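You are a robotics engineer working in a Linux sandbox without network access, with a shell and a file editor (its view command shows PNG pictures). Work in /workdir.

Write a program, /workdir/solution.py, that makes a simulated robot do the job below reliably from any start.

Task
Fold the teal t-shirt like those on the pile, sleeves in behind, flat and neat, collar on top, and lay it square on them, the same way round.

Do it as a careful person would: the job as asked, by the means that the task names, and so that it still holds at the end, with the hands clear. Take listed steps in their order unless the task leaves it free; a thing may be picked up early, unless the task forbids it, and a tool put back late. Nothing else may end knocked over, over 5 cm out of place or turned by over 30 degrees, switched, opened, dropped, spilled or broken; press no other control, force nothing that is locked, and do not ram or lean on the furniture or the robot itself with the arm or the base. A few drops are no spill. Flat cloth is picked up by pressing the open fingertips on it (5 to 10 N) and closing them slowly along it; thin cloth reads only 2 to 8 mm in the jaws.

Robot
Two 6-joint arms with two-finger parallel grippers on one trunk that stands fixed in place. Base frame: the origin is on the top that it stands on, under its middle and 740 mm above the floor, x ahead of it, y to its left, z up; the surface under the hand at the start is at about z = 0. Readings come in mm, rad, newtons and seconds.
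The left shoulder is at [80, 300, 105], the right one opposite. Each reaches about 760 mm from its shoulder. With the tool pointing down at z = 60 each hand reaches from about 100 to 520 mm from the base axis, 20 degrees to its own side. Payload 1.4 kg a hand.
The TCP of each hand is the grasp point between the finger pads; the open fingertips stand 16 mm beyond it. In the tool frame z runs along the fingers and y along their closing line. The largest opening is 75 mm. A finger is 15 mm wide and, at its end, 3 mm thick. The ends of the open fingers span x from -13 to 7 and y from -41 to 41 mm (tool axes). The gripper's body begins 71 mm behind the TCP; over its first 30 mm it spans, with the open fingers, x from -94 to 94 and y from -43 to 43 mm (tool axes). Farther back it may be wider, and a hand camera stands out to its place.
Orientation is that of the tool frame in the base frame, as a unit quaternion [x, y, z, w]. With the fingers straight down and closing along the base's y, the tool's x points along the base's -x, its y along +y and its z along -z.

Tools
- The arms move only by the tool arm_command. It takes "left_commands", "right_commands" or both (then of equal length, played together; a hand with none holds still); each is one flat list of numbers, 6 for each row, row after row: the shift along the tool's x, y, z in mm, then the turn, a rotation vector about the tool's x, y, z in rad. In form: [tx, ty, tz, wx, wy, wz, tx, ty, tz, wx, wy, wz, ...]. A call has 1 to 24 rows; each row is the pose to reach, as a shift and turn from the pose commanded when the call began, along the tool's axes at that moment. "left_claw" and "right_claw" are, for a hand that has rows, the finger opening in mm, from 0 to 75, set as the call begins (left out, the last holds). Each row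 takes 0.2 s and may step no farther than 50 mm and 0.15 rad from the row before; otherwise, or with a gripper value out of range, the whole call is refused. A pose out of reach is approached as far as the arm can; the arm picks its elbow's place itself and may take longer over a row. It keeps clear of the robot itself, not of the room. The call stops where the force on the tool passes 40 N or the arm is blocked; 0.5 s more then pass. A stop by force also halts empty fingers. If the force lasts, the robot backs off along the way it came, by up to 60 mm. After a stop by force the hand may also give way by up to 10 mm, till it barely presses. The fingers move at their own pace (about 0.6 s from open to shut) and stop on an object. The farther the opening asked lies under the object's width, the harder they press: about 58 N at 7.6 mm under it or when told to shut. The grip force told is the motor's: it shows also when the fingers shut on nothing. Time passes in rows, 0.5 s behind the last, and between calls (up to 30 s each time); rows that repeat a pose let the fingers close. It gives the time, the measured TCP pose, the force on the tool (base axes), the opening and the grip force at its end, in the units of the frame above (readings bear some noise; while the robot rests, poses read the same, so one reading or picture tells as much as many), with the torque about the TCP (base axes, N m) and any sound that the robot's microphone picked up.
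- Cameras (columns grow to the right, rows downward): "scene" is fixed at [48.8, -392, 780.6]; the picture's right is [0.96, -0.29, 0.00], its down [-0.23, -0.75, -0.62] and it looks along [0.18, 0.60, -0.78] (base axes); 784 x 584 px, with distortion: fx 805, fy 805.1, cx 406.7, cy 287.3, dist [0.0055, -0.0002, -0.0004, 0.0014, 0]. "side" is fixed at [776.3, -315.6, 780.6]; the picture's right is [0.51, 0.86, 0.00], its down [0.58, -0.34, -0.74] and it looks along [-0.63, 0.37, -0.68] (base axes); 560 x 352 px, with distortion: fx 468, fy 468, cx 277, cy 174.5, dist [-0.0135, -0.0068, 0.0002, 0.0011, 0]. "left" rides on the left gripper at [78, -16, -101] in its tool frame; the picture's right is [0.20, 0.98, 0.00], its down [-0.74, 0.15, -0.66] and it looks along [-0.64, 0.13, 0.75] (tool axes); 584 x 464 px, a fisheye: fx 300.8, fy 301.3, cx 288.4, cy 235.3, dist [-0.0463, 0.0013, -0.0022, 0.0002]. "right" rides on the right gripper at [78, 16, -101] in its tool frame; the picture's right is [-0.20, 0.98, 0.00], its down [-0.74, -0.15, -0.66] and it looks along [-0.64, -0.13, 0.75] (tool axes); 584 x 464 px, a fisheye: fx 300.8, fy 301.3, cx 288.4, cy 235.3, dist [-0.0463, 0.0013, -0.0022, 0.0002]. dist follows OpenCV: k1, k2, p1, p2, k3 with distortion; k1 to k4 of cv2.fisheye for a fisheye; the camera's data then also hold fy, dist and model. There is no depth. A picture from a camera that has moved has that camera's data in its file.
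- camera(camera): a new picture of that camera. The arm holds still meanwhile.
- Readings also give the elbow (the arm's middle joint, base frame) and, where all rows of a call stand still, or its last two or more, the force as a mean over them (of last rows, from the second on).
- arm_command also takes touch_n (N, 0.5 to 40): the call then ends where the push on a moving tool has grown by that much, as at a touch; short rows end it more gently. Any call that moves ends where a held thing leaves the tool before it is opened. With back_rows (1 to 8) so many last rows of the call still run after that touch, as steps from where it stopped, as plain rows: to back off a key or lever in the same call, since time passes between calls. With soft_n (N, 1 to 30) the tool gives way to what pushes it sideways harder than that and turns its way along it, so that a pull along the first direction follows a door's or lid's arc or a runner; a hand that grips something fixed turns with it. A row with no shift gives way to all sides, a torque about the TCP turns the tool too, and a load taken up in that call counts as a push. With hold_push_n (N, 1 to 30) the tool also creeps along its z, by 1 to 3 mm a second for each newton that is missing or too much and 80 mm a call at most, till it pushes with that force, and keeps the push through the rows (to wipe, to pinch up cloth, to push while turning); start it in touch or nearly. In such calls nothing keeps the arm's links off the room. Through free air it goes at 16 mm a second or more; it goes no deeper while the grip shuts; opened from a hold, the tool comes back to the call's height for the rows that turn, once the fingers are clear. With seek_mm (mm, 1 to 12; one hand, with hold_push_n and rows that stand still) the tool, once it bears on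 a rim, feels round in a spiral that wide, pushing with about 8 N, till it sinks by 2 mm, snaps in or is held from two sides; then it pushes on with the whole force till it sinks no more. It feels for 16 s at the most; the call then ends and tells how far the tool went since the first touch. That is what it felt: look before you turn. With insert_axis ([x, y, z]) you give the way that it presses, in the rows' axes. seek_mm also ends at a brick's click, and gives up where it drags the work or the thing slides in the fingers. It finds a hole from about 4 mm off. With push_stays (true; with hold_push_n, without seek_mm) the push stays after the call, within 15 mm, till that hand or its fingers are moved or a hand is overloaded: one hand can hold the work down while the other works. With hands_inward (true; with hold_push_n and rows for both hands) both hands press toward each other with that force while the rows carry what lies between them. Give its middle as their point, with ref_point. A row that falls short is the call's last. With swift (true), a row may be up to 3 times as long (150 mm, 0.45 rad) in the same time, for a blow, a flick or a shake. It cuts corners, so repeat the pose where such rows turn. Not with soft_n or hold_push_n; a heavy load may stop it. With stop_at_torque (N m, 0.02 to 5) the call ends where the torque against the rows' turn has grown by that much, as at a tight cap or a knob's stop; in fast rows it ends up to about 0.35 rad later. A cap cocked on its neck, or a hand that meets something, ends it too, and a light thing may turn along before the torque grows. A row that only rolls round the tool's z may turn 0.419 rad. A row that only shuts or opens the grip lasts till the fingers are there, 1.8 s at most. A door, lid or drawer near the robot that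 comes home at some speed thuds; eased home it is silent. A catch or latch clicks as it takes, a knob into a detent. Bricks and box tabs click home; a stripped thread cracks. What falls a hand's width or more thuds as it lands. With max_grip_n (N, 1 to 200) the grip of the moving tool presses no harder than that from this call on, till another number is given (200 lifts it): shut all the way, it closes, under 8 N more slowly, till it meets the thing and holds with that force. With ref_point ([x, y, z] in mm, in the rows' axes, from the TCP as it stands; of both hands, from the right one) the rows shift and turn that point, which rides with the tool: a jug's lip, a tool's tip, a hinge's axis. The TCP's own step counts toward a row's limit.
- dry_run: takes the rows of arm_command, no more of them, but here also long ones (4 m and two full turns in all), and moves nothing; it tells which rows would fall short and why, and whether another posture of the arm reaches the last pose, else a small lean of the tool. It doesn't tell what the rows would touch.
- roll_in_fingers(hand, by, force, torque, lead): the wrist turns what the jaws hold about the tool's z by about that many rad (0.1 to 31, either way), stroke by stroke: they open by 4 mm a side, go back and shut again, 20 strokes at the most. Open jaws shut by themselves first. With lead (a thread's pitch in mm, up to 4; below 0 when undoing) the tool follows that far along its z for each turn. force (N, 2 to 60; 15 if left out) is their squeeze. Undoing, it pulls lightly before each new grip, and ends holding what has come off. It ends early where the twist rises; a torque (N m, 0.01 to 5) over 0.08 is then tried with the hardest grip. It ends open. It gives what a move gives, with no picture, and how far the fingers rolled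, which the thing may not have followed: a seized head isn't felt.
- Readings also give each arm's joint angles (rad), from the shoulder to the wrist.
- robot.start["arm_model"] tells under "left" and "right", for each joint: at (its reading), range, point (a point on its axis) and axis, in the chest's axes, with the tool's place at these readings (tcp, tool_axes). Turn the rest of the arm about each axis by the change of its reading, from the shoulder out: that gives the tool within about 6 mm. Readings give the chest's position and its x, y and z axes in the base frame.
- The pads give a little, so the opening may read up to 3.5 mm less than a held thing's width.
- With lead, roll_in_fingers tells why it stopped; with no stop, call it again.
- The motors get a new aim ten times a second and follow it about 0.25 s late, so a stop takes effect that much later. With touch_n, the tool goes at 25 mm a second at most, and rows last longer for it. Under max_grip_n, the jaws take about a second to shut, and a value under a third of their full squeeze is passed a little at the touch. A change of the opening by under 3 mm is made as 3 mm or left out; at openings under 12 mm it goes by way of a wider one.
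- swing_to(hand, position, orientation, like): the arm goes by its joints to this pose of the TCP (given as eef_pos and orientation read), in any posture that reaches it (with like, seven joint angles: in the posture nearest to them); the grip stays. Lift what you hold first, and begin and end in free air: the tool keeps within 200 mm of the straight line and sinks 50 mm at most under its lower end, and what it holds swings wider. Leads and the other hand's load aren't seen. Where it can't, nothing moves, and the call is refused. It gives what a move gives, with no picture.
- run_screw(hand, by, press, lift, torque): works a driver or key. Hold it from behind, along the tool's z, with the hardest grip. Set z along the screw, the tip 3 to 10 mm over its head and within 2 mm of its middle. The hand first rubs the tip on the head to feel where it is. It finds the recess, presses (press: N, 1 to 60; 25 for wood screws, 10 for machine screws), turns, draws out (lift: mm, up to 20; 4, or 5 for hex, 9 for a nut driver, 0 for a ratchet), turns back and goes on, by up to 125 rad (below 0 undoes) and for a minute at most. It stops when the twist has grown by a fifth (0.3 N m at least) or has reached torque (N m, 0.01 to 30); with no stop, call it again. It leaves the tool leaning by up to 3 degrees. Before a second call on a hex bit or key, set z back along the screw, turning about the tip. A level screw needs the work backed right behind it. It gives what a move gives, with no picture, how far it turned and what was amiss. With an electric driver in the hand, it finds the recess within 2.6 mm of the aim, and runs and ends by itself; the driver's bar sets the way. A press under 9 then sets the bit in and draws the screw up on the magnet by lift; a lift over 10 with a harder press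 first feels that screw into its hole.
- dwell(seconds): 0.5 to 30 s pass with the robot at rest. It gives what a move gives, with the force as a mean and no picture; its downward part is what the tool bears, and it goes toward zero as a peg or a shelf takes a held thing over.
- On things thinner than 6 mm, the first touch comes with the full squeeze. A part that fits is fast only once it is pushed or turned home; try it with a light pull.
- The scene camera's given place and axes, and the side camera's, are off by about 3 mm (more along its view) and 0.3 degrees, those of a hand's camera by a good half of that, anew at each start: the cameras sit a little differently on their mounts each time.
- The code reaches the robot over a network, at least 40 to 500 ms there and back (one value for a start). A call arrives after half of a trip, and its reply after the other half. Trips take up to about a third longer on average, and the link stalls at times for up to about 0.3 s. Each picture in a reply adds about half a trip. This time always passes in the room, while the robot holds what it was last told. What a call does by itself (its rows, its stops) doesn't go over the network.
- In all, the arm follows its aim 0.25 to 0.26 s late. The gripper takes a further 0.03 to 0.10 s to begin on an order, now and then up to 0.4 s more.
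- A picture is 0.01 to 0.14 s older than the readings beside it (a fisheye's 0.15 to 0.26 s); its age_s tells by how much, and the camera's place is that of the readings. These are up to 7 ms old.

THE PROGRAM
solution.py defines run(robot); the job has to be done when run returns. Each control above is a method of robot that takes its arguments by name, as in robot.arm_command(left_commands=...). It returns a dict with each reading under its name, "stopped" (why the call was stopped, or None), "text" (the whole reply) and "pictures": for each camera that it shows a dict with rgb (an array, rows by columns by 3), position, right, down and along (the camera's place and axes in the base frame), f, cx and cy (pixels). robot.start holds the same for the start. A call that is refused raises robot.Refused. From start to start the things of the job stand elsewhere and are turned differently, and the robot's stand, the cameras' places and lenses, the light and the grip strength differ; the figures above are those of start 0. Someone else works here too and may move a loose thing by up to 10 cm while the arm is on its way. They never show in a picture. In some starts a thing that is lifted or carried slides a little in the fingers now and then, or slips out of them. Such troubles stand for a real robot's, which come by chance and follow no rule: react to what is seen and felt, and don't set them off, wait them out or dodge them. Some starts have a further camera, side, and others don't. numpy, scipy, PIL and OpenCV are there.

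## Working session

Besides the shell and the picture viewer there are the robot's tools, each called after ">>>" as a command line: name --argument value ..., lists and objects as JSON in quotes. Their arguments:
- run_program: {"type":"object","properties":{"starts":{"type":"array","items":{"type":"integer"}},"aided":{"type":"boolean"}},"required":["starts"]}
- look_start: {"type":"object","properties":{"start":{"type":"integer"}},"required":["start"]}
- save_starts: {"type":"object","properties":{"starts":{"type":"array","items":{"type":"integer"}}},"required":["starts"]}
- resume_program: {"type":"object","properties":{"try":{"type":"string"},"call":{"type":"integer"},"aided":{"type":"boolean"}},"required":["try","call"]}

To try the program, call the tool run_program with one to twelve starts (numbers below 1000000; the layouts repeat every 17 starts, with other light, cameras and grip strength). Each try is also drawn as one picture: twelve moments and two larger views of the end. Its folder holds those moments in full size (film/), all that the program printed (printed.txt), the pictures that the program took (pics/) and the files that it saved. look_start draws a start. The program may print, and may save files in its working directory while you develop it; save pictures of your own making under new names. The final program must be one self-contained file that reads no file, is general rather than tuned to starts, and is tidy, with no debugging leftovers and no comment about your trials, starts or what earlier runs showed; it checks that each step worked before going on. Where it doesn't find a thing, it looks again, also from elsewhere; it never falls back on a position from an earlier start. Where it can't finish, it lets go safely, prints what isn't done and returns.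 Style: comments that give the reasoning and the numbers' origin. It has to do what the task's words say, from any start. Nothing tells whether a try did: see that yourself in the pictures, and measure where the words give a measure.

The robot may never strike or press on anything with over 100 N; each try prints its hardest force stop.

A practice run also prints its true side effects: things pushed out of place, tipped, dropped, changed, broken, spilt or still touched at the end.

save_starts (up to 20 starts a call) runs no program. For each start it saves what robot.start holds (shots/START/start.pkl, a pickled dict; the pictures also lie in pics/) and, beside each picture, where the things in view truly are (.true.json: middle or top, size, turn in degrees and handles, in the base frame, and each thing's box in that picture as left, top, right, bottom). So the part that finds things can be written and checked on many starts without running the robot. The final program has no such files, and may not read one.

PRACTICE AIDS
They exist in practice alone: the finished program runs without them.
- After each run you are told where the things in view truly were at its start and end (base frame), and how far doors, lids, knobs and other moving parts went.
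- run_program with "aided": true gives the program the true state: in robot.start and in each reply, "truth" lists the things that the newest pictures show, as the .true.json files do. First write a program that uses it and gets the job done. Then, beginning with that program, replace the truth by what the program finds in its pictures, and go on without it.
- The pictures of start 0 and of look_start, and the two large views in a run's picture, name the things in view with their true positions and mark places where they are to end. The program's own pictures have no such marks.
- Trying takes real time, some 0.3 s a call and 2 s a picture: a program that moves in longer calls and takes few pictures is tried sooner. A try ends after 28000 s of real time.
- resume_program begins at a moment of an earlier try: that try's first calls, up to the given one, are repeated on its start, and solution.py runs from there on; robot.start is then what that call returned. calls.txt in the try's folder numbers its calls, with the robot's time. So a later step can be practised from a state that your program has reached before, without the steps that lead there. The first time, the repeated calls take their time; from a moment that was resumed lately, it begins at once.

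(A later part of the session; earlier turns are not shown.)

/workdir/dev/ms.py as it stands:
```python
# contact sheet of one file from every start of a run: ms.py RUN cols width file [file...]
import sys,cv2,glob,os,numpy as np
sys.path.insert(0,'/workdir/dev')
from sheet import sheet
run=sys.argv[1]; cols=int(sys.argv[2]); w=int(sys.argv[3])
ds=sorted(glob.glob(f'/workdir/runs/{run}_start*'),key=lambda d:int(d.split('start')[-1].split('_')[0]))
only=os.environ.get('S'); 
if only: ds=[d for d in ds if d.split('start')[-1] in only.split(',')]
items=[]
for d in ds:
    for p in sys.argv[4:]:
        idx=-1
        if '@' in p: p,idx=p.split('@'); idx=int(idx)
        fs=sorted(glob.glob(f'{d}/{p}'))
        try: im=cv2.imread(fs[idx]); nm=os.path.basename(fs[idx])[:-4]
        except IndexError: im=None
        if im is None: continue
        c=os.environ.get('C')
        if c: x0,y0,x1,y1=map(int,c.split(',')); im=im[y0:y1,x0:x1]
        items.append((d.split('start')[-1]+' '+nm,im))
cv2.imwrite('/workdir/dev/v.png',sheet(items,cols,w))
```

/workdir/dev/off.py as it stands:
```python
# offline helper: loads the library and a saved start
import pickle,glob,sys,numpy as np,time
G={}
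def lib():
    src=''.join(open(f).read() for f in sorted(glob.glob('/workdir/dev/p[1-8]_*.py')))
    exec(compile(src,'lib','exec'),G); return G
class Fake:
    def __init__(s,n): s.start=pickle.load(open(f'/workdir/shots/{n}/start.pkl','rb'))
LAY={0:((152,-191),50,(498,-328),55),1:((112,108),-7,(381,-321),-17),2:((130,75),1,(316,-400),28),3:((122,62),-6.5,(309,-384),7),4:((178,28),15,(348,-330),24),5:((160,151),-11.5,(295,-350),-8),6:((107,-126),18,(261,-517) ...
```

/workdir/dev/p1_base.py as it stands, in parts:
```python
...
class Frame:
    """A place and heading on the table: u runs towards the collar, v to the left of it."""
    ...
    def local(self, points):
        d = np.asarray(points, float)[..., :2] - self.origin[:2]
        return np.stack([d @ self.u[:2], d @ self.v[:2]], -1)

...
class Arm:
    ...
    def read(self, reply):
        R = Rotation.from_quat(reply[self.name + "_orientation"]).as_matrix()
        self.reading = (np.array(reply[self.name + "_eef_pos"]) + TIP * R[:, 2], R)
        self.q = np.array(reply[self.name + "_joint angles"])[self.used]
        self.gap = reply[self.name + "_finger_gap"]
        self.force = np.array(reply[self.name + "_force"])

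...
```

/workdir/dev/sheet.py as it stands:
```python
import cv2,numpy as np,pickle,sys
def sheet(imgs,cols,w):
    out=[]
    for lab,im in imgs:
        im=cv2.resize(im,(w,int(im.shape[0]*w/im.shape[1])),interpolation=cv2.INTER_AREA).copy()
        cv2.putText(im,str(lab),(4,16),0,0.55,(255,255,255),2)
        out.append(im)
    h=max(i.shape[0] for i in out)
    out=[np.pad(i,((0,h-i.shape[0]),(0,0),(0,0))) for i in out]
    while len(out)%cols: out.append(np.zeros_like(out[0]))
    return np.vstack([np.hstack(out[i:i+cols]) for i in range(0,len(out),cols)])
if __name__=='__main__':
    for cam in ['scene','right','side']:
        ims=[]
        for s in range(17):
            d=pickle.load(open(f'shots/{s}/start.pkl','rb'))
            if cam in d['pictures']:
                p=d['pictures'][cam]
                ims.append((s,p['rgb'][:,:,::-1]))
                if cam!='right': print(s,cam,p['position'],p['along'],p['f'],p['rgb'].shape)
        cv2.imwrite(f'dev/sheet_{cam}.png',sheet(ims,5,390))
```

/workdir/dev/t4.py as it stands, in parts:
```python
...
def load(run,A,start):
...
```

>>> run_program --starts '[204,234,223,207,220,229,215,208,230,222,211,219]' --aided true

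```text
start 204: the program ran to its end; ended at 90 s after 50 calls; force stops 0; side effects: none; picture: runs/018_start204/film.png
truly, at the start (base frame, mm): teal t-shirt middle [302.0, -14.0, 2.0], its own corners (two of the hem, then the upper outer ends) [[25.0, -83.0, 2.0], [279.0, -299.0, 2.0], [568.0, -90.0, 3.0], [183.0, 236.0, 3.0]], the middle of its top edge [433.0, 140.0, 2.0], 100% lying open; folded yellow t-shirt middle [498.0, -328.0, 31.0], turned -35.0 degrees; folded red t-shirt middle [507.0, -318.0, 10.0], turned -37.0 degrees; starch tin middle [177.0, 559.0, 159.0], turned -45.0 degrees
truly, at the end (base frame, mm): teal t-shirt middle [501.0, -320.0, 58.0], its own corners (two of the hem, then the upper outer ends) [[528.0, -293.0, 43.0], [554.0, -298.0, 55.0], [515.0, -264.0, 64.0], [457.0, -193.0, 1.0]], the middle of its top edge [578.0, -268.0, 44.0], 30% lying open; folded yellow t-shirt middle [498.0, -328.0, 31.0], turned -35.0 degrees; folded red t-shirt middle [507.0, -318.0, 10.0], turned -37.0 degrees; soap tin middle [85.0, 651.0, 139.0], turned -45.0 degrees

start 234: the program ran to its end; ended at 91 s after 50 calls; force stops 0; side effects: none; picture: runs/018_start234/film.png
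truly, at the start (base frame, mm): teal t-shirt middle [337.0, 104.0, 2.0], its own corners (two of the hem, then the upper outer ends) [[53.0, 81.0, 2.0], [269.0, -172.0, 2.0], [588.0, -14.0, 3.0], [261.0, 370.0, 3.0]], the middle of its top edge [491.0, 236.0, 2.0], 100% lying open; folded yellow t-shirt middle [475.0, -335.0, 31.0], turned -13.0 degrees; folded red t-shirt middle [487.0, -330.0, 10.0], turned -16.0 degrees; starch tin middle [177.0, 559.0, 159.0], turned -45.0 degrees
truly, at the end (base frame, mm): teal t-shirt middle [476.0, -330.0, 61.0], its own corners (two of the hem, then the upper outer ends) [[414.0, -247.0, 47.0], [460.0, -293.0, 43.0], [509.0, -264.0, 43.0], [524.0, -302.0, 47.0]], the middle of its top edge [535.0, -237.0, 58.0], 27% lying open; folded yellow t-shirt middle [475.0, -335.0, 31.0], turned -13.0 degrees; folded red t-shirt middle [487.0, -330.0, 10.0], turned -16.0 degrees; starch tin middle [177.0, 559.0, 159.0], turned -45.0 degrees

start 223: the program ran to its end; ended at 116 s after 51 calls; force stops 0; side effects: none; picture: runs/018_start223/film.png
truly, at the start (base frame, mm): teal t-shirt middle [361.0, 81.0, 2.0], its own corners (two of the hem, then the upper outer ends) [[126.0, 242.0, 2.0], [133.0, -91.0, 2.0], [481.0, -168.0, 3.0], [470.0, 336.0, 3.0]], the middle of its top edge [564.0, 86.0, 2.0], 100% lying open; folded yellow t-shirt middle [316.0, -400.0, 31.0], turned -62.0 degrees; folded red t-shirt middle [328.0, -405.0, 10.0], turned -64.0 degrees; button tin middle [670.0, -460.0, 146.0], turned -90.0 degrees; starch tin middle [670.0, 520.0, 159.0], turned -90.0 degrees; soap tin middle [670.0, 650.0, 139.0], turned -90.0 degrees
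truly, at the end (base frame, mm): teal t-shirt middle [322.0, -406.0, 60.0], its own corners (two of the hem, then the upper outer ends) [[338.0, -371.0, 43.0], [362.0, -389.0, 51.0], [359.0, -339.0, 42.0], [411.0, -401.0, 47.0]], the middle of its top edge [419.0, -367.0, 43.0], 26% lying open; folded yellow t-shirt middle [316.0, -400.0, 31.0], turned -62.0 degrees; folded red t-shirt middle [328.0, -405.0, 10.0], turned -64.0 degrees; button tin middle [670.0, -460.0, 146.0], turned -90.0 degrees; starch tin middle [670.0, 520.0, 159.0], turned -90.0 degrees

start 207: the program ran to its end; ended at 110 s after 51 calls; force stops 0; side effects: none; picture: runs/018_start207/film.png
truly, at the start (base frame, mm): teal t-shirt middle [352.0, 36.0, 2.0], its own corners (two of the hem, then the upper outer ends) [[141.0, 228.0, 2.0], [103.0, -103.0, 2.0], [437.0, -227.0, 3.0], [494.0, 274.0, 3.0]], the middle of its top edge [554.0, 13.0, 2.0], 100% lying open; folded yellow t-shirt middle [309.0, -384.0, 31.0], turned -83.0 degrees; folded red t-shirt middle [322.0, -386.0, 10.0], turned -85.0 degrees; starch tin middle [620.0, 470.0, 159.0], turned -90.0 degrees; button tin middle [620.0, -510.0, 146.0], turned -90.0 degrees; soap tin middle [620.0, 600.0, 139.0], turned -90.0 degrees
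truly, at the end (base frame, mm): teal t-shirt middle [316.0, -392.0, 60.0], its own corners (two of the hem, then the upper outer ends) [[360.0, -363.0, 43.0], [372.0, -396.0, 43.0], [389.0, -427.0, 42.0], [413.0, -298.0, 26.0]], the middle of its top edge [417.0, -439.0, 71.0], 27% lying open; folded yellow t-shirt middle [309.0, -384.0, 31.0], turned -83.0 degrees; folded red t-shirt middle [322.0, -386.0, 10.0], turned -85.0 degrees; starch tin middle [620.0, 470.0, 159.0], turned -90.0 degrees; button tin middle [620.0, -510.0, 146.0], turned -90.0 degrees; soap tin middle [620.0, 600.0, 139.0], turned -90.0 degrees

start 220: the program ran to its end; ended at 104 s after 50 calls; force stops 0; side effects: none; picture: runs/018_start220/film.png
truly, at the start (base frame, mm): teal t-shirt middle [382.0, -27.0, 2.0], its own corners (two of the hem, then the upper outer ends) [[192.0, 185.0, 2.0], [120.0, -140.0, 2.0], [439.0, -298.0, 3.0], [548.0, 194.0, 3.0]], the middle of its top edge [580.0, -71.0, 2.0], 100% lying open; folded yellow t-shirt middle [338.0, -437.0, 31.0], turned -85.0 degrees; folded red t-shirt middle [352.0, -441.0, 10.0], turned -88.0 degrees; soap tin middle [670.0, 500.0, 139.0], turned -90.0 degrees; button tin middle [670.0, -610.0, 146.0], turned -90.0 degrees
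truly, at the end (base frame, mm): teal t-shirt middle [345.0, -444.0, 56.0], its own corners (two of the hem, then the upper outer ends) [[394.0, -432.0, 43.0], [413.0, -432.0, 64.0], [393.0, -447.0, 68.0], [447.0, -352.0, 11.0]], the middle of its top edge [451.0, -496.0, 48.0], 30% lying open; folded yellow t-shirt middle [338.0, -437.0, 31.0], turned -85.0 degrees; folded red t-shirt middle [352.0, -441.0, 10.0], turned -88.0 degrees; button tin middle [670.0, -610.0, 146.0], turned -90.0 degrees

start 229: the program ran to its end; ended at 100 s after 50 calls; force stops 0; side effects: none; picture: runs/018_start229/film.png
truly, at the start (base frame, mm): teal t-shirt middle [397.0, 91.0, 2.0], its own corners (two of the hem, then the upper outer ends) [[159.0, 248.0, 2.0], [172.0, -84.0, 2.0], [522.0, -156.0, 3.0], [502.0, 348.0, 3.0]], the middle of its top edge [600.0, 99.0, 2.0], 100% lying open; folded yellow t-shirt middle [352.0, -386.0, 31.0], turned -68.0 degrees; folded red t-shirt middle [365.0, -389.0, 10.0], turned -70.0 degrees; button tin middle [670.0, -460.0, 146.0], turned -90.0 degrees; starch tin middle [670.0, 520.0, 159.0], turned -90.0 degrees; soap tin middle [670.0, 650.0, 139.0], turned -90.0 degrees
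truly, at the end (base frame, mm): teal t-shirt middle [357.0, -388.0, 57.0], its own corners (two of the hem, then the upper outer ends) [[403.0, -350.0, 44.0], [409.0, -377.0, 50.0], [406.0, -360.0, 43.0], [445.0, -272.0, 1.0]], the middle of its top edge [465.0, -390.0, 62.0], 29% lying open; folded yellow t-shirt middle [352.0, -386.0, 31.0], turned -68.0 degrees; folded red t-shirt middle [365.0, -389.0, 10.0], turned -70.0 degrees; button tin middle [670.0, -460.0, 146.0], turned -90.0 degrees; starch tin middle [670.0, 520.0, 159.0], turned -90.0 degrees

start 215: the program ran to its end; ended at 100 s after 51 calls; force stops 0; side effects: none; picture: runs/018_start215/film.png
truly, at the start (base frame, mm): teal t-shirt middle [382.0, 68.0, 2.0], its own corners (two of the hem, then the upper outer ends) [[112.0, 160.0, 2.0], [209.0, -159.0, 2.0], [565.0, -140.0, 3.0], [418.0, 342.0, 3.0]], the middle of its top edge [576.0, 127.0, 2.0], 100% lying open; folded yellow t-shirt middle [299.0, -408.0, 31.0], turned -76.0 degrees; folded red t-shirt middle [312.0, -407.0, 10.0], turned -78.0 degrees; button tin middle [620.0, -460.0, 146.0], turned -90.0 degrees; starch tin middle [620.0, 520.0, 159.0], turned -90.0 degrees; soap tin middle [620.0, 650.0, 139.0], turned -90.0 degrees
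truly, at the end (base frame, mm): teal t-shirt middle [292.0, -411.0, 57.0], its own corners (two of the hem, then the upper outer ends) [[375.0, -359.0, 46.0], [349.0, -423.0, 52.0], [348.0, -347.0, 69.0], [361.0, -444.0, 42.0]], the middle of its top edge [411.0, -392.0, 43.0], 28% lying open; folded yellow t-shirt middle [299.0, -408.0, 31.0], turned -76.0 degrees; folded red t-shirt middle [312.0, -407.0, 10.0], turned -78.0 degrees; button tin middle [620.0, -460.0, 146.0], turned -90.0 degrees; starch tin middle [620.0, 520.0, 159.0], turned -90.0 degrees

start 208: the program ran to its end; ended at 115 s after 51 calls; force stops 0; side effects: none; picture: runs/018_start208/film.png
truly, at the start (base frame, mm): teal t-shirt middle [402.0, 90.0, 2.0], its own corners (two of the hem, then the upper outer ends) [[134.0, 189.0, 2.0], [223.0, -132.0, 2.0], [579.0, -123.0, 3.0], [445.0, 363.0, 3.0]], the middle of its top edge [597.0, 143.0, 2.0], 100% lying open; folded yellow t-shirt middle [348.0, -330.0, 31.0], turned -66.0 degrees; folded red t-shirt middle [360.0, -333.0, 10.0], turned -69.0 degrees; button tin middle [670.0, -460.0, 146.0], turned -90.0 degrees; starch tin middle [670.0, 520.0, 159.0], turned -90.0 degrees; soap tin middle [670.0, 650.0, 139.0], turned -90.0 degrees
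truly, at the end (base frame, mm): teal t-shirt middle [353.0, -341.0, 59.0], its own corners (two of the hem, then the upper outer ends) [[415.0, -319.0, 43.0], [427.0, -375.0, 55.0], [402.0, -334.0, 59.0], [378.0, -221.0, 43.0]], the middle of its top edge [447.0, -294.0, 43.0], 28% lying open; folded yellow t-shirt middle [348.0, -330.0, 31.0], turned -66.0 degrees; folded red t-shirt middle [360.0, -333.0, 10.0], turned -69.0 degrees; button tin middle [670.0, -460.0, 146.0], turned -90.0 degrees; starch tin middle [670.0, 520.0, 159.0], turned -90.0 degrees

start 230: the program ran to its end; ended at 109 s after 51 calls; force stops 0; side effects: none; picture: runs/018_start230/film.png
truly, at the start (base frame, mm): teal t-shirt middle [377.0, 86.0, 2.0], its own corners (two of the hem, then the upper outer ends) [[105.0, 173.0, 2.0], [208.0, -144.0, 2.0], [563.0, -119.0, 3.0], [408.0, 361.0, 3.0]], the middle of its top edge [570.0, 148.0, 2.0], 100% lying open; folded yellow t-shirt middle [365.0, -392.0, 31.0], turned -100.0 degrees; folded red t-shirt middle [373.0, -406.0, 10.0], turned -102.0 degrees; button tin middle [620.0, -460.0, 146.0], turned -90.0 degrees; starch tin middle [620.0, 520.0, 159.0], turned -90.0 degrees; soap tin middle [620.0, 650.0, 139.0], turned -90.0 degrees
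truly, at the end (base frame, mm): teal t-shirt middle [366.0, -406.0, 56.0], its own corners (two of the hem, then the upper outer ends) [[426.0, -422.0, 43.0], [424.0, -411.0, 75.0], [432.0, -409.0, 73.0], [429.0, -301.0, 36.0]], the middle of its top edge [453.0, -487.0, 43.0], 30% lying open; folded yellow t-shirt middle [364.0, -392.0, 31.0], turned -100.0 degrees; folded red t-shirt middle [373.0, -406.0, 10.0], turned -102.0 degrees; button tin middle [620.0, -460.0, 146.0], turned -90.0 degrees; starch tin middle [620.0, 520.0, 159.0], turned -90.0 degrees

start 222: the program ran to its end; ended at 116 s after 51 calls; force stops 0; side effects: none; picture: runs/018_start222/film.png
truly, at the start (base frame, mm): teal t-shirt middle [342.0, 78.0, 2.0], its own corners (two of the hem, then the upper outer ends) [[134.0, 273.0, 2.0], [91.0, -57.0, 2.0], [423.0, -187.0, 3.0], [489.0, 313.0, 3.0]], the middle of its top edge [543.0, 52.0, 2.0], 100% lying open; folded yellow t-shirt middle [381.0, -321.0, 31.0], turned -107.0 degrees; folded red t-shirt middle [388.0, -331.0, 10.0], turned -109.0 degrees; button tin middle [670.0, -460.0, 146.0], turned -90.0 degrees; starch tin middle [670.0, 520.0, 159.0], turned -90.0 degrees; soap tin middle [670.0, 650.0, 139.0], turned -90.0 degrees
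truly, at the end (base frame, mm): teal t-shirt middle [403.0, -318.0, 59.0], its own corners (two of the hem, then the upper outer ends) [[427.0, -303.0, 43.0], [411.0, -338.0, 43.0], [440.0, -373.0, 43.0], [515.0, -260.0, 1.0]], the middle of its top edge [489.0, -343.0, 43.0], 28% lying open; folded yellow t-shirt middle [381.0, -321.0, 31.0], turned -107.0 degrees; folded red t-shirt middle [388.0, -331.0, 10.0], turned -109.0 degrees; button tin middle [670.0, -460.0, 146.0], turned -90.0 degrees; starch tin middle [670.0, 520.0, 159.0], turned -90.0 degrees

start 211: the program ran to its end; ended at 91 s after 50 calls; force stops 0; side effects: none; picture: runs/018_start211/film.png
truly, at the start (base frame, mm): teal t-shirt middle [353.0, 84.0, 2.0], its own corners (two of the hem, then the upper outer ends) [[89.0, -23.0, 2.0], [364.0, -193.0, 7.0], [628.0, 45.0, 3.0], [202.0, 316.0, 2.0]], the middle of its top edge [462.0, 255.0, 2.0], 100% lying open; folded yellow t-shirt middle [423.0, -302.0, 31.0], turned -16.0 degrees; folded red t-shirt middle [435.0, -297.0, 10.0], turned -18.0 degrees; starch tin middle [177.0, 559.0, 159.0], turned -45.0 degrees
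truly, at the end (base frame, mm): teal t-shirt middle [421.0, -295.0, 59.0], its own corners (two of the hem, then the upper outer ends) [[404.0, -231.0, 52.0], [459.0, -302.0, 43.0], [468.0, -187.0, 16.0], [478.0, -262.0, 63.0]], the middle of its top edge [438.0, -183.0, 46.0], 29% lying open; folded yellow t-shirt middle [423.0, -302.0, 31.0], turned -16.0 degrees; folded red t-shirt middle [435.0, -297.0, 10.0], turned -18.0 degrees; starch tin middle [177.0, 559.0, 159.0], turned -45.0 degrees

start 219: the program ran to its end; ended at 127 s after 65 calls; force stops 0; side effects: none; picture: runs/018_start219/film.png
truly, at the start (base frame, mm): teal t-shirt middle [378.0, 57.0, 2.0], its own corners (two of the hem, then the upper outer ends) [[213.0, 290.0, 2.0], [105.0, -25.0, 2.0], [405.0, -219.0, 3.0], [568.0, 259.0, 3.0]], the middle of its top edge [570.0, -9.0, 2.0], 100% lying open; folded yellow t-shirt middle [271.0, -352.0, 31.0], turned -65.0 degrees; folded red t-shirt middle [283.0, -356.0, 10.0], turned -68.0 degrees; starch tin middle [620.0, 470.0, 159.0], turned -90.0 degrees; button tin middle [620.0, -510.0, 146.0], turned -90.0 degrees; soap tin middle [620.0, 600.0, 139.0], turned -90.0 degrees
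truly, at the end (base frame, mm): teal t-shirt middle [272.0, -344.0, 59.0], its own corners (two of the hem, then the upper outer ends) [[332.0, -308.0, 49.0], [318.0, -332.0, 43.0], [333.0, -431.0, 39.0], [281.0, -236.0, 23.0]], the middle of its top edge [362.0, -364.0, 53.0], 30% lying open; folded yellow t-shirt middle [271.0, -352.0, 31.0], turned -65.0 degrees; folded red t-shirt middle [283.0, -356.0, 10.0], turned -68.0 degrees; button tin middle [620.0, -510.0, 146.0], turned -90.0 degrees
```

```bash
cd /workdir/dev && python3 ms.py 018 4 400 end.png && for d in ../runs/018_*; do echo $d; grep -E "variant|edges|RESULT|packet|cut|shut.*\]$" $d/log.txt | sed 's/np.float64//g' | cut -c1-200| tail -5; done
```

```text
../runs/018_start204
   shut [('right', [-1.0, -1.0, 3.0], 3.1, (11.9)), ('left', [-1.0, 2.0, -2.0], 3.1, (6.7))]
  edges 96.2 -77.9 [-0.4 -3.4] (161, -208, 50.3 deg)
   shut [('right', [1.0, 1.0, 1.0], 4.5, (8.9))]
   packet (311, -599, 56.8 deg) near 220 far 444 right -102 left 102 [ 0.9 -5.5  4.4]
RESULT [5.5 8.5] 1.7 203.4 89.6
../runs/018_start207
   shut [('left', [1.0, 2.0, -3.0], 3.5, (5.8)), ('right', [3.0, 5.0, -0.0], 3.5, (7.5))]
  edges 102.9 -76.7 [-0.2 -1.2] (123, 18, -4.5 deg)
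   shut [('right', [-1.0, -2.0, -4.0], 4.1, (7.7))]
   packet (-20, -404, 4.7 deg) near 217 far 430 right -93 left 93 [ 4.1 -4.7  1.9]
RESULT [1.8 6.9] -2.3 185.9 109.9
../runs/018_start208
   shut [('right', [-1.0, -2.0, -0.0], 3.5, (7.4)), ('left', [-1.0, -3.0, -0.0], 3.8, (6.3))]
  edges 96.5 -75.1 [-2.9 -1.9] (205, -41, 24.0 deg)
   shut [('right', [-0.0, 1.0, -4.0], 3.8, (8.9))]
   packet (33, -425, 16.3 deg) near 214 far 441 right -101 left 102 [-4.2  1.1 -7.5]
RESULT [-1.  -2.4] -11.1 202.5 114.2
../runs/018_start211
   shut [('right', [-3.0, -1.0, 2.0], 3.1, (7.2)), ('left', [-3.0, 1.0, -4.0], 3.7, (6.3))]
  edges 122.3 -43.4 [ -8.2 -11.5] (229, -116, 55.4 deg)
   shut [('right', [1.0, 5.0, 0.0], 3.7, (8.1))]
   packet (340, -620, 76.1 deg) near 214 far 442 right -93 left 92 [ 1.4 -8.1  8.4]
RESULT [-0.6  3.2] 2.6 184.9 90.3
../runs/018_start215
   shut [('right', [-1.0, -1.0, -1.0], 4.2, (6.6)), ('left', [0.0, -3.0, -3.0], 3.7, (8.7))]
  edges 75.6 -93.7 [0.  1.2] (162, 15, 24.8 deg)
   shut [('right', [4.0, -1.0, -2.0], 6.6, (9.9))]
   packet (-24, -470, 9.3 deg) near 212 far 437 right -90 left 90 [-2.9 -2.9  4.2]
RESULT [-3.4 -8.7] -5.0 179.6 99.8
../runs/018_start219
   shut [('right', [-3.0, -2.0, -5.0], 4.0, (6.8))]
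   packet (70, -267, 40.3 deg) near 216 far 436 right -98 left 96 [ 3.4 -3.  12.7]
   shut [('right', [-2.0, -2.0, -7.0], 4.7, (4.3))]
   packet (-12, -519, 32.0 deg) near 214 far 438 right -103 left 100 [ 7.1 -6.4  9.5]
RESULT [-1.3  7.3] 9.9 203.0 127.1
../runs/018_start220
   shut [('left', [0.0, -1.0, 1.0], 4.7, (8.5)), ('right', [5.0, 5.0, 3.0], 4.0, (7.8))]
  edges 116.5 -64.4 [-0.9 -2.3] (145, -33, -6.5 deg)
   shut [('right', [-3.0, -1.0, -0.0], 4.0, (8.6))]
   packet (14, -498, 9.2 deg) near 214 far 438 right -93 left 96 [-4.2  1.4  4.8]
RESULT [-0.7 -7.2] 5.4 189.2 103.1
../runs/018_start222
   shut [('right', [-1.0, 3.0, 4.0], 4.2, (10.4)), ('left', [1.0, -3.0, -0.0], 4.2, (6.7))]
  edges 100.6 -70.3 [ 0.2 -3.7] (95, -17, -5.3 deg)
   shut [('right', [-1.0, -3.0, -0.0], 4.2, (9.7))]
   packet (59, -259, -9.6 deg) near 223 far 448 right -95 left 91 [-2.3 -7.5 15.3]
RESULT [8.1 6.5] 9.8 186.2 115.6
../runs/018_start223
   shut [('right', [-2.0, 2.0, -0.0], 3.5, (8.8)), ('left', [-2.0, 0.0, -5.0], 4.1, (6.3))]
  edges 120.7 -62.4 [-3.1 -4.7] (136, -2, 10.4 deg)
   shut [('right', [3.0, 0.0, -5.0], 4.9, (7.0))]
   packet (22, -547, 25.7 deg) near 215 far 446 right -87 left 88 [ 5.9 -7.5  3.7]
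RESULT [-0.5 -5.2] -2.3 174.9 115.5
../runs/018_start229
cut short: None ['right hand out of reach, approached as far as the arm can: row 10 (row 10: joint 4 at its end (1 is at the shoulder); short by 10.0 mm and 0.07 rad)']
  edges 103.7 -67.9 [2.4 1.2] (180, -41, 12.7 deg)
   shut [('right', [-0.0, -0.0, -3.0], 3.6, (8.1))]
   packet (50, -516, 24.8 deg) near 208 far 436 right -95 left 104 [-2.6 -3.  -4.2]
RESULT [-6.8 12.8] -0.5 198.9 99.3
../runs/018_start230
  edges 79.1 -90.2 [ 0.8 -1.1] (142, 61, 14.9 deg)
   shut [('right', [0.0, 0.0, 1.0], 6.8, (10.1))]
cut short: None ['left hand out of reach, approached as far as the arm can: row 5 (row 5: joint 4 at its end (1 is at the shoulder); short by 3.0 mm and 0.0 rad)']
   packet (37, -360, -6.7 deg) near 211 far 435 right -91 left 89 [-10.   -4.7  15.2]
RESULT [-3.8 -7.6] 4.8 180.2 109.0
../runs/018_start234
   shut [('right', [-1.0, 0.0, 4.0], 2.9, (8.5)), ('left', [-0.0, 1.0, 0.0], 3.8, (7.8))]
  edges 88.8 -85.4 [ 0.1 -1.4] (174, -53, 39.4 deg)
   shut [('right', [0.0, 13.0, 4.0], 4.8, (7.9))]
   packet (397, -655, 77.2 deg) near 220 far 436 right -95 left 95 [ 8.  -6.6  1.6]
RESULT [4.6 5.1] 0.3 190.1 90.9
```

View /workdir/dev/v.png

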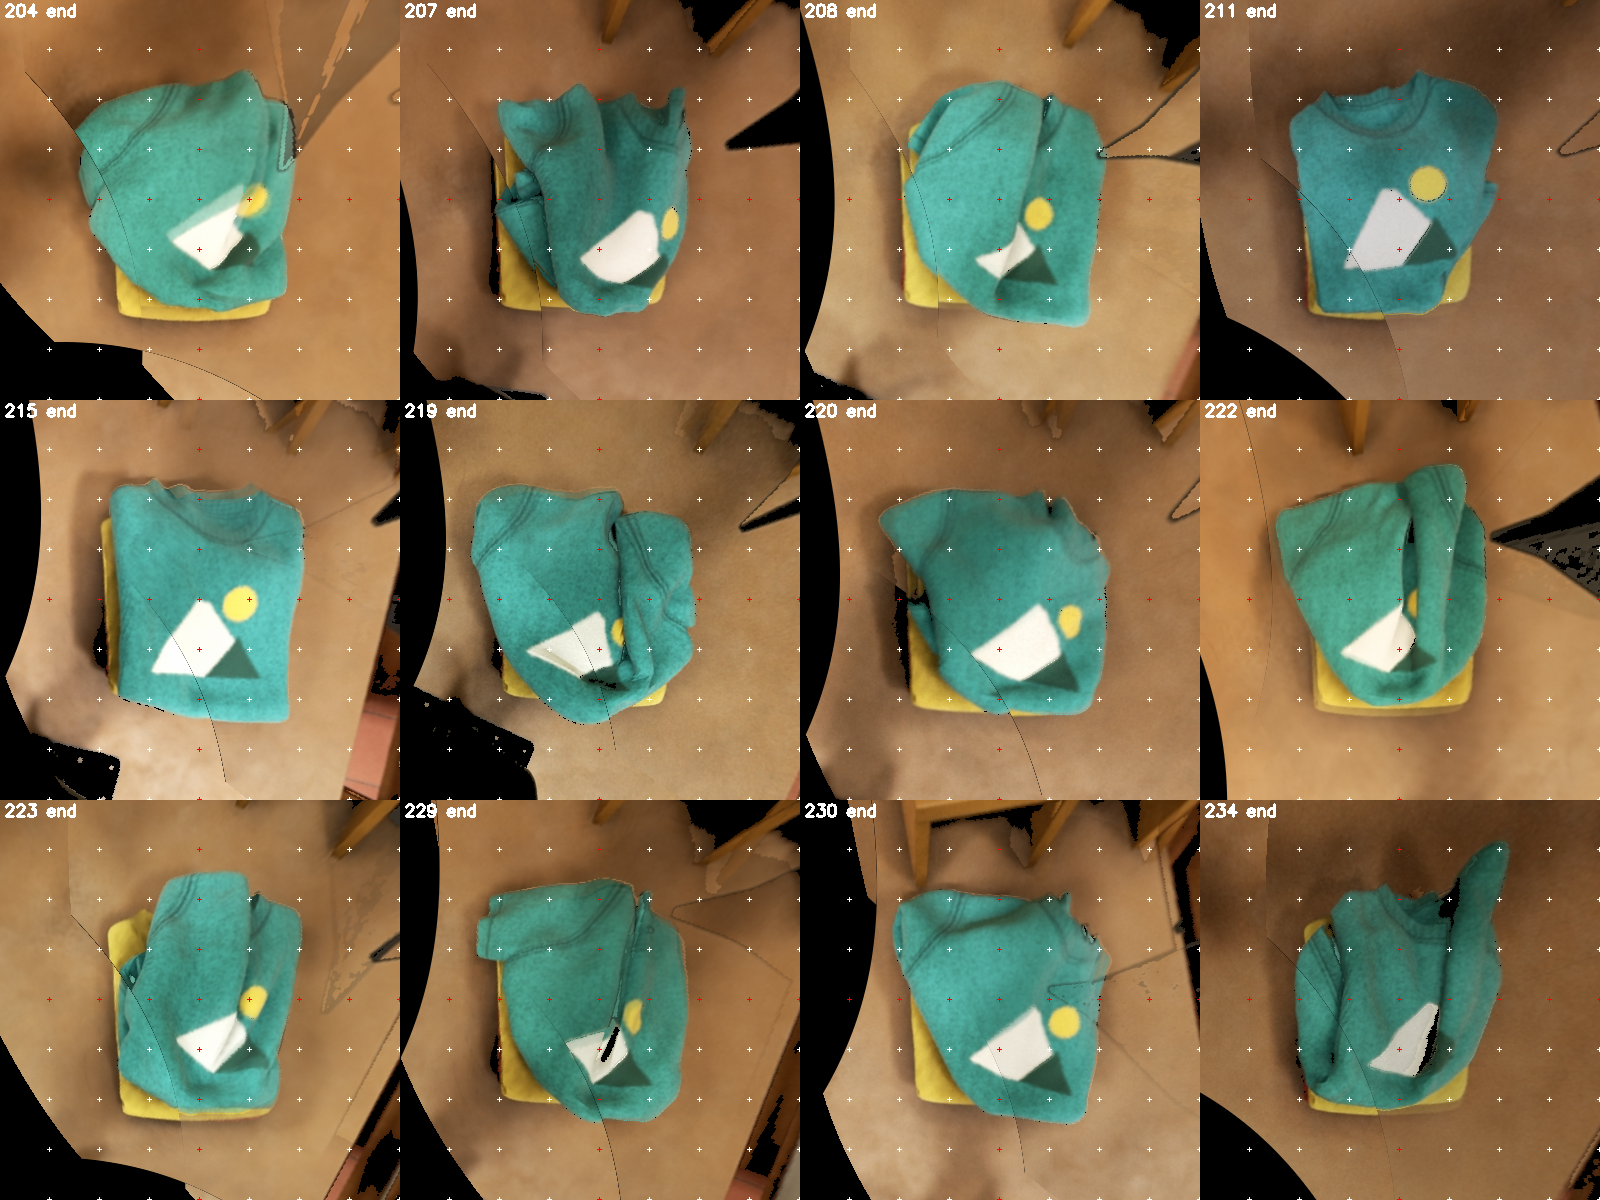

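```bash
cd /workdir/dev && cat > t12.py <<'E'
from off import *
globals().update(lib())
import re
for d in sorted(glob.glob('/workdir/runs/018_*')):
    o,y,h=pickle.load(open(d+'/f.pkl','rb')); f=Frame(o,y); t=pickle.load(open(d+'/a1_truth.pkl','rb'))['teal t-shirt']
    L=open(d+'/log.txt').read(); s=re.search(r'sides \(np.float64\([\d.]+\), (-?1)',L).group(1)
    gap=re.findall(r"shut \[\('right', \[[^\]]*\], ([\d.]+), np.float64\([-\d.]+\)\)\]",L)
    c=f.local(np.array(t['own_corners'])).round().astype(int).tolist()
    print(d[-3:],'first',s,'w',round(2*h),c,'neck',f.local(np.array(t['neck'])).round(),'gap',gap,t['top_z'])
print(t)
E
python3 t12.py; python3 ms.py 018 6 270 a1.png
```

```text
204 first -1 w 174 [[13, 34], [33, -63], [365, 31], [368, -24]] neck [437.  -7.] gap ['4.5'] 31.0
207 first -1 w 180 [[2, 42], [6, -37], [357, -55], [361, -4]] neck [424. -11.] gap ['4.1'] 32.0
208 first -1 w 172 [[3, 31], [8, -28], [371, -55], [367, 1]] neck [428.   1.] gap ['3.8'] 30.0
211 first -1 w 166 [[11, 27], [20, -47], [359, 22], [375, -23]] neck [438.  -3.] gap ['3.7'] 32.0
215 first 1 w 169 [[2, 28], [14, -36], [371, 24], [353, -69]] neck [429.   7.] gap ['6.6'] 26.0
219 first -1 w 178 [[40, 41], [22, -14], [382, -23], [375, -18]] neck [439.   3.] gap ['4.0', '4.7'] 28.0
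220 first -1 w 181 [[18, 54], [10, -19], [373, -34], [365, -33]] neck [433. -12.] gap ['4.0'] 30.0
222 first -1 w 171 [[17, 47], [24, 0], [382, -40], [377, 1]] neck [435.   1.] gap ['4.2'] 30.0
223 first -1 w 183 [[9, 31], [11, -30], [356, 24], [364, -44]] neck [433.  -2.] gap ['4.9'] 27.0
229 first -1 w 172 [[7, 30], [8, -22], [355, 15], [367, -16]] neck [428.   1.] gap ['3.6'] 31.0
230 first 1 w 169 [[7, 26], [13, -9], [373, -1], [364, 42]] neck [428.   3.] gap ['6.8'] 29.0
234 first -1 w 174 [[12, 39], [18, -33], [358, -11], [363, -13]] neck [425.   4.] gap ['4.8'] 30.0
{'name': 'teal t-shirt', 'centre': [352.0, 97.0, 9.0], 'corners': [[131.0, 4.0, 11.0], [245.0, -109.0, 12.0], [548.0, 149.0, 4.0], [433.0, 279.0, 8.0]], 'top_z': 30.0, 'own_corners': [[159.0, -15.0, 2.0], [209.0, -67.0, 2.0], [458.0, 166.0, 1.0], [463.0, 167.0, 7.0]], 'lies_open': 0.49, 'neck': [500.0, 220.0, 2.0]}
```

View /workdir/dev/v.png

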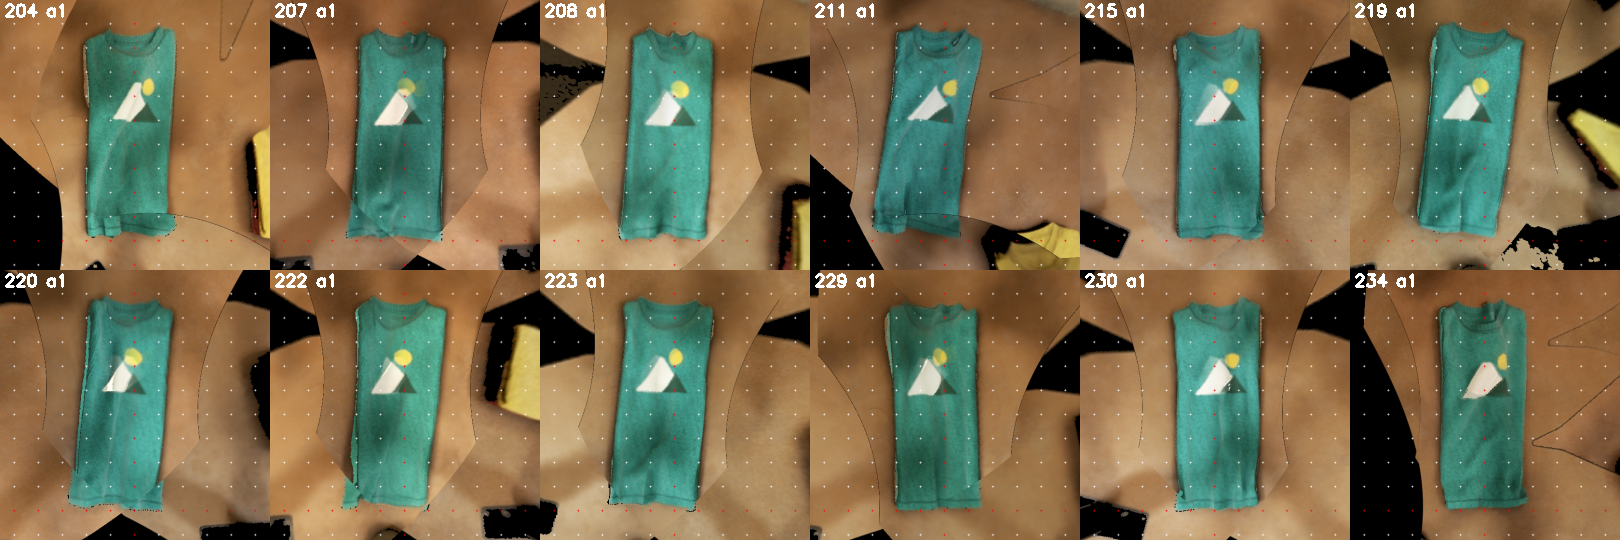

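```bash
cd /workdir/dev && ls -d ../runs/017_* ../runs/016_*; S=17,21,22,28 python3 ms.py 017 4 400 half.png end.png; cp v.png v1.png;  S=40,44,46,48 python3 ms.py 017 4 400 end.png; python3 -c "
import cv2,numpy as np
cv2.imwrite('v.png',np.vstack([cv2.imread('v1.png'),cv2.imread('v.png')]))"
```

```text
../runs/016_start38
../runs/017_start1
../runs/017_start15
../runs/017_start17
../runs/017_start2
../runs/017_start21
../runs/017_start22
../runs/017_start28
../runs/017_start40
../runs/017_start44
../runs/017_start46
../runs/017_start48
../runs/017_start7
```

View /workdir/dev/v.png

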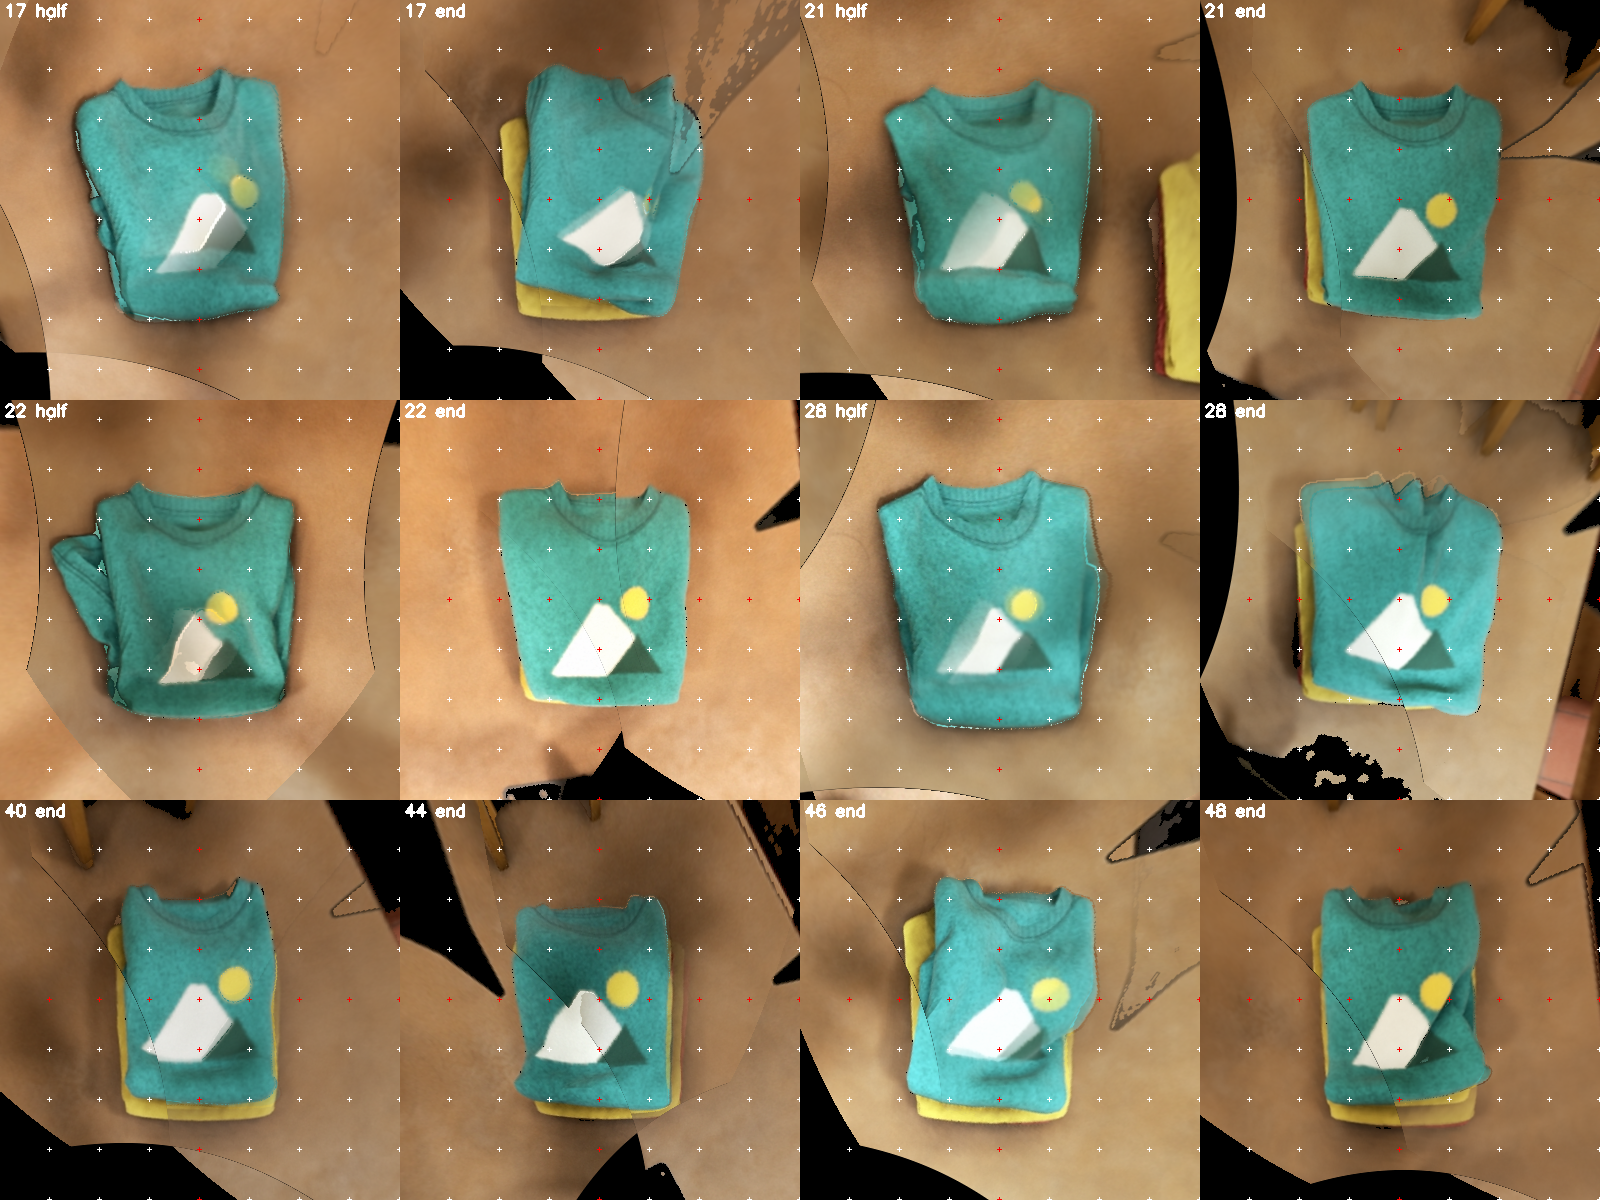

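```bash
cd /workdir/dev && ls ../runs | tr '\n' ' '; echo; sed -n '/^def run/,$p' e12.py | cut -c1-260; echo ------; sed -n '/^def run/,$p' e11.py | cut -c1-260; ls ../runs/01[0-5]_* | head -120 | tr '\n' ' '
```

```text
002_start1 003_start3 004_start2 004_start3 005_start1 005_start10 005_start2 005_start6 005_start7 005_start8 006_start1033 006_start12 006_start13 006_start15 006_start24 006_start4 006_start41 006_start500005 006_start58 006_start6 006_start7 006_start888888 007_start109 007_start126 007_start143 007_start160 007_start177 007_start194 007_start24 007_start41 007_start58 007_start7 007_start75 007_start92 008_start109 008_start126 008_start143 008_start160 008_start177 008_start194 008_start24 008_start41 008_start58 008_start7 008_start75 008_start92 009_start106 009_start123 009_start140 009_start157 009_start174 009_start191 009_start21 009_start38 009_start4 009_start55 009_start72 009_start89 010_start21 010_start38 010_start4 011_start1 011_start18 011_start20 011_start21 011_start24 011_start3 011_start35 011_start37 011_start38 011_start4 011_start41 011_start7 012_start10 012_start21 012_start24 012_start27 012_start38 012_start4 012_start41 012_start44 012_start55 012_start58 012_start61 012_start7 013_start61 014_start61 015_start61 016_start38 017_start1 017_start15 017_start17 017_start2 017_start21 017_start22 017_start28 017_start40 017_start44 017_start46 017_start48 017_start7 018_start204 018_start207 018_start208 018_start211 018_start215 018_start219 018_start220 018_start222 018_start223 018_start229 018_start230 018_start234 
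def run(robot):
    bot,k=resume(robot,'012'); note('variant',k,robot.start['clock'])
    if robot.start['clock']>60:
        f=Frame((77,-197),rad(38.4)); near=218
        single(bot,f,'left',f.at(322,79),f.v,under(6,150,165,0,18,0),75,(2,3)); snap(bot,f,'half')
    else:
        f=Frame((16,-114),rad(35.6)); near=216
        prof=[(0,6,0,0),(0,28,0,0),(-25,100,0,0),(-70,165,0,0),(-120,190,0,0),(-185,190,0,0),(-185,165,0,0),(-165,142,0,0),(-25,25,0,0),(-10,18,0,0)]
        fold_seen(bot,f,[f.at(near+25,76),f.at(388,76)],f.v,prof,45,(5,6))
        snap(bot,f,'s1')
------
def run(robot):
    bot,k=resume(robot,'012'); f=Frame((77,-197),rad(38.4)); near=218; note('variant',k)
    prof={0:[(0,6,0,0),(0,28,0,0),(-25,90,0,0),(-75,150,0,0),(-130,185,0,0),(-180,185,0,0),(-180,160,0,0),(-160,140,0,0),(-25,25,0,0),(-10,18,0,0)]}[0]
    fold_seen(bot,f,[f.at(near+25,79),f.at(388,79)],f.v,prof,60,(3,5,6,8))
    bot.travel({h:bot.arms[h].park for h in HANDS}); [bot.look(c) for c in bot.fixed]; tr(bot,f,'half')
../runs/010_start21: calls.txt dry.pkl film film.png log.txt pics printed.txt solution.py  ../runs/010_start38: calls.txt dry.pkl film film.png log.txt pics printed.txt solution.py  ../runs/010_start4: calls.txt dry.pkl film film.png log.txt pics printed.txt solution.py  ../runs/011_start1: calls.txt end.pkl end.png err.pkl film film.png g.pkl half.pkl half.png log.txt pics printed.txt s0.pkl s0.png s1.pkl s1.png solution.py tow0.pkl tow0.png tow1.pkl tow1.png tow2.pkl tow2.png  ../runs/011_start18: calls.txt end.pkl end.png err.pkl film film.png g.pkl half.pkl half.png log.txt pics printed.txt s0.pkl s0.png s1.pkl s1.png solution.py tow0.pkl tow0.png tow1.pkl tow1.png tow2.pkl tow2.png  ../runs/011_start20: calls.txt end.pkl end.png err.pkl film film.png g.pkl half.pkl half.png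 log.txt pics printed.txt s0.pkl s0.png s1.pkl s1.png solution.py tow0.pkl tow0.png tow1.pkl tow1.png tow2.pkl tow2.png  ../runs/011_start21: calls.txt end.pkl end.png err.pkl film film.png g.pkl half.pkl half.png log.txt pics printed.txt s0.pkl s0.png 
```

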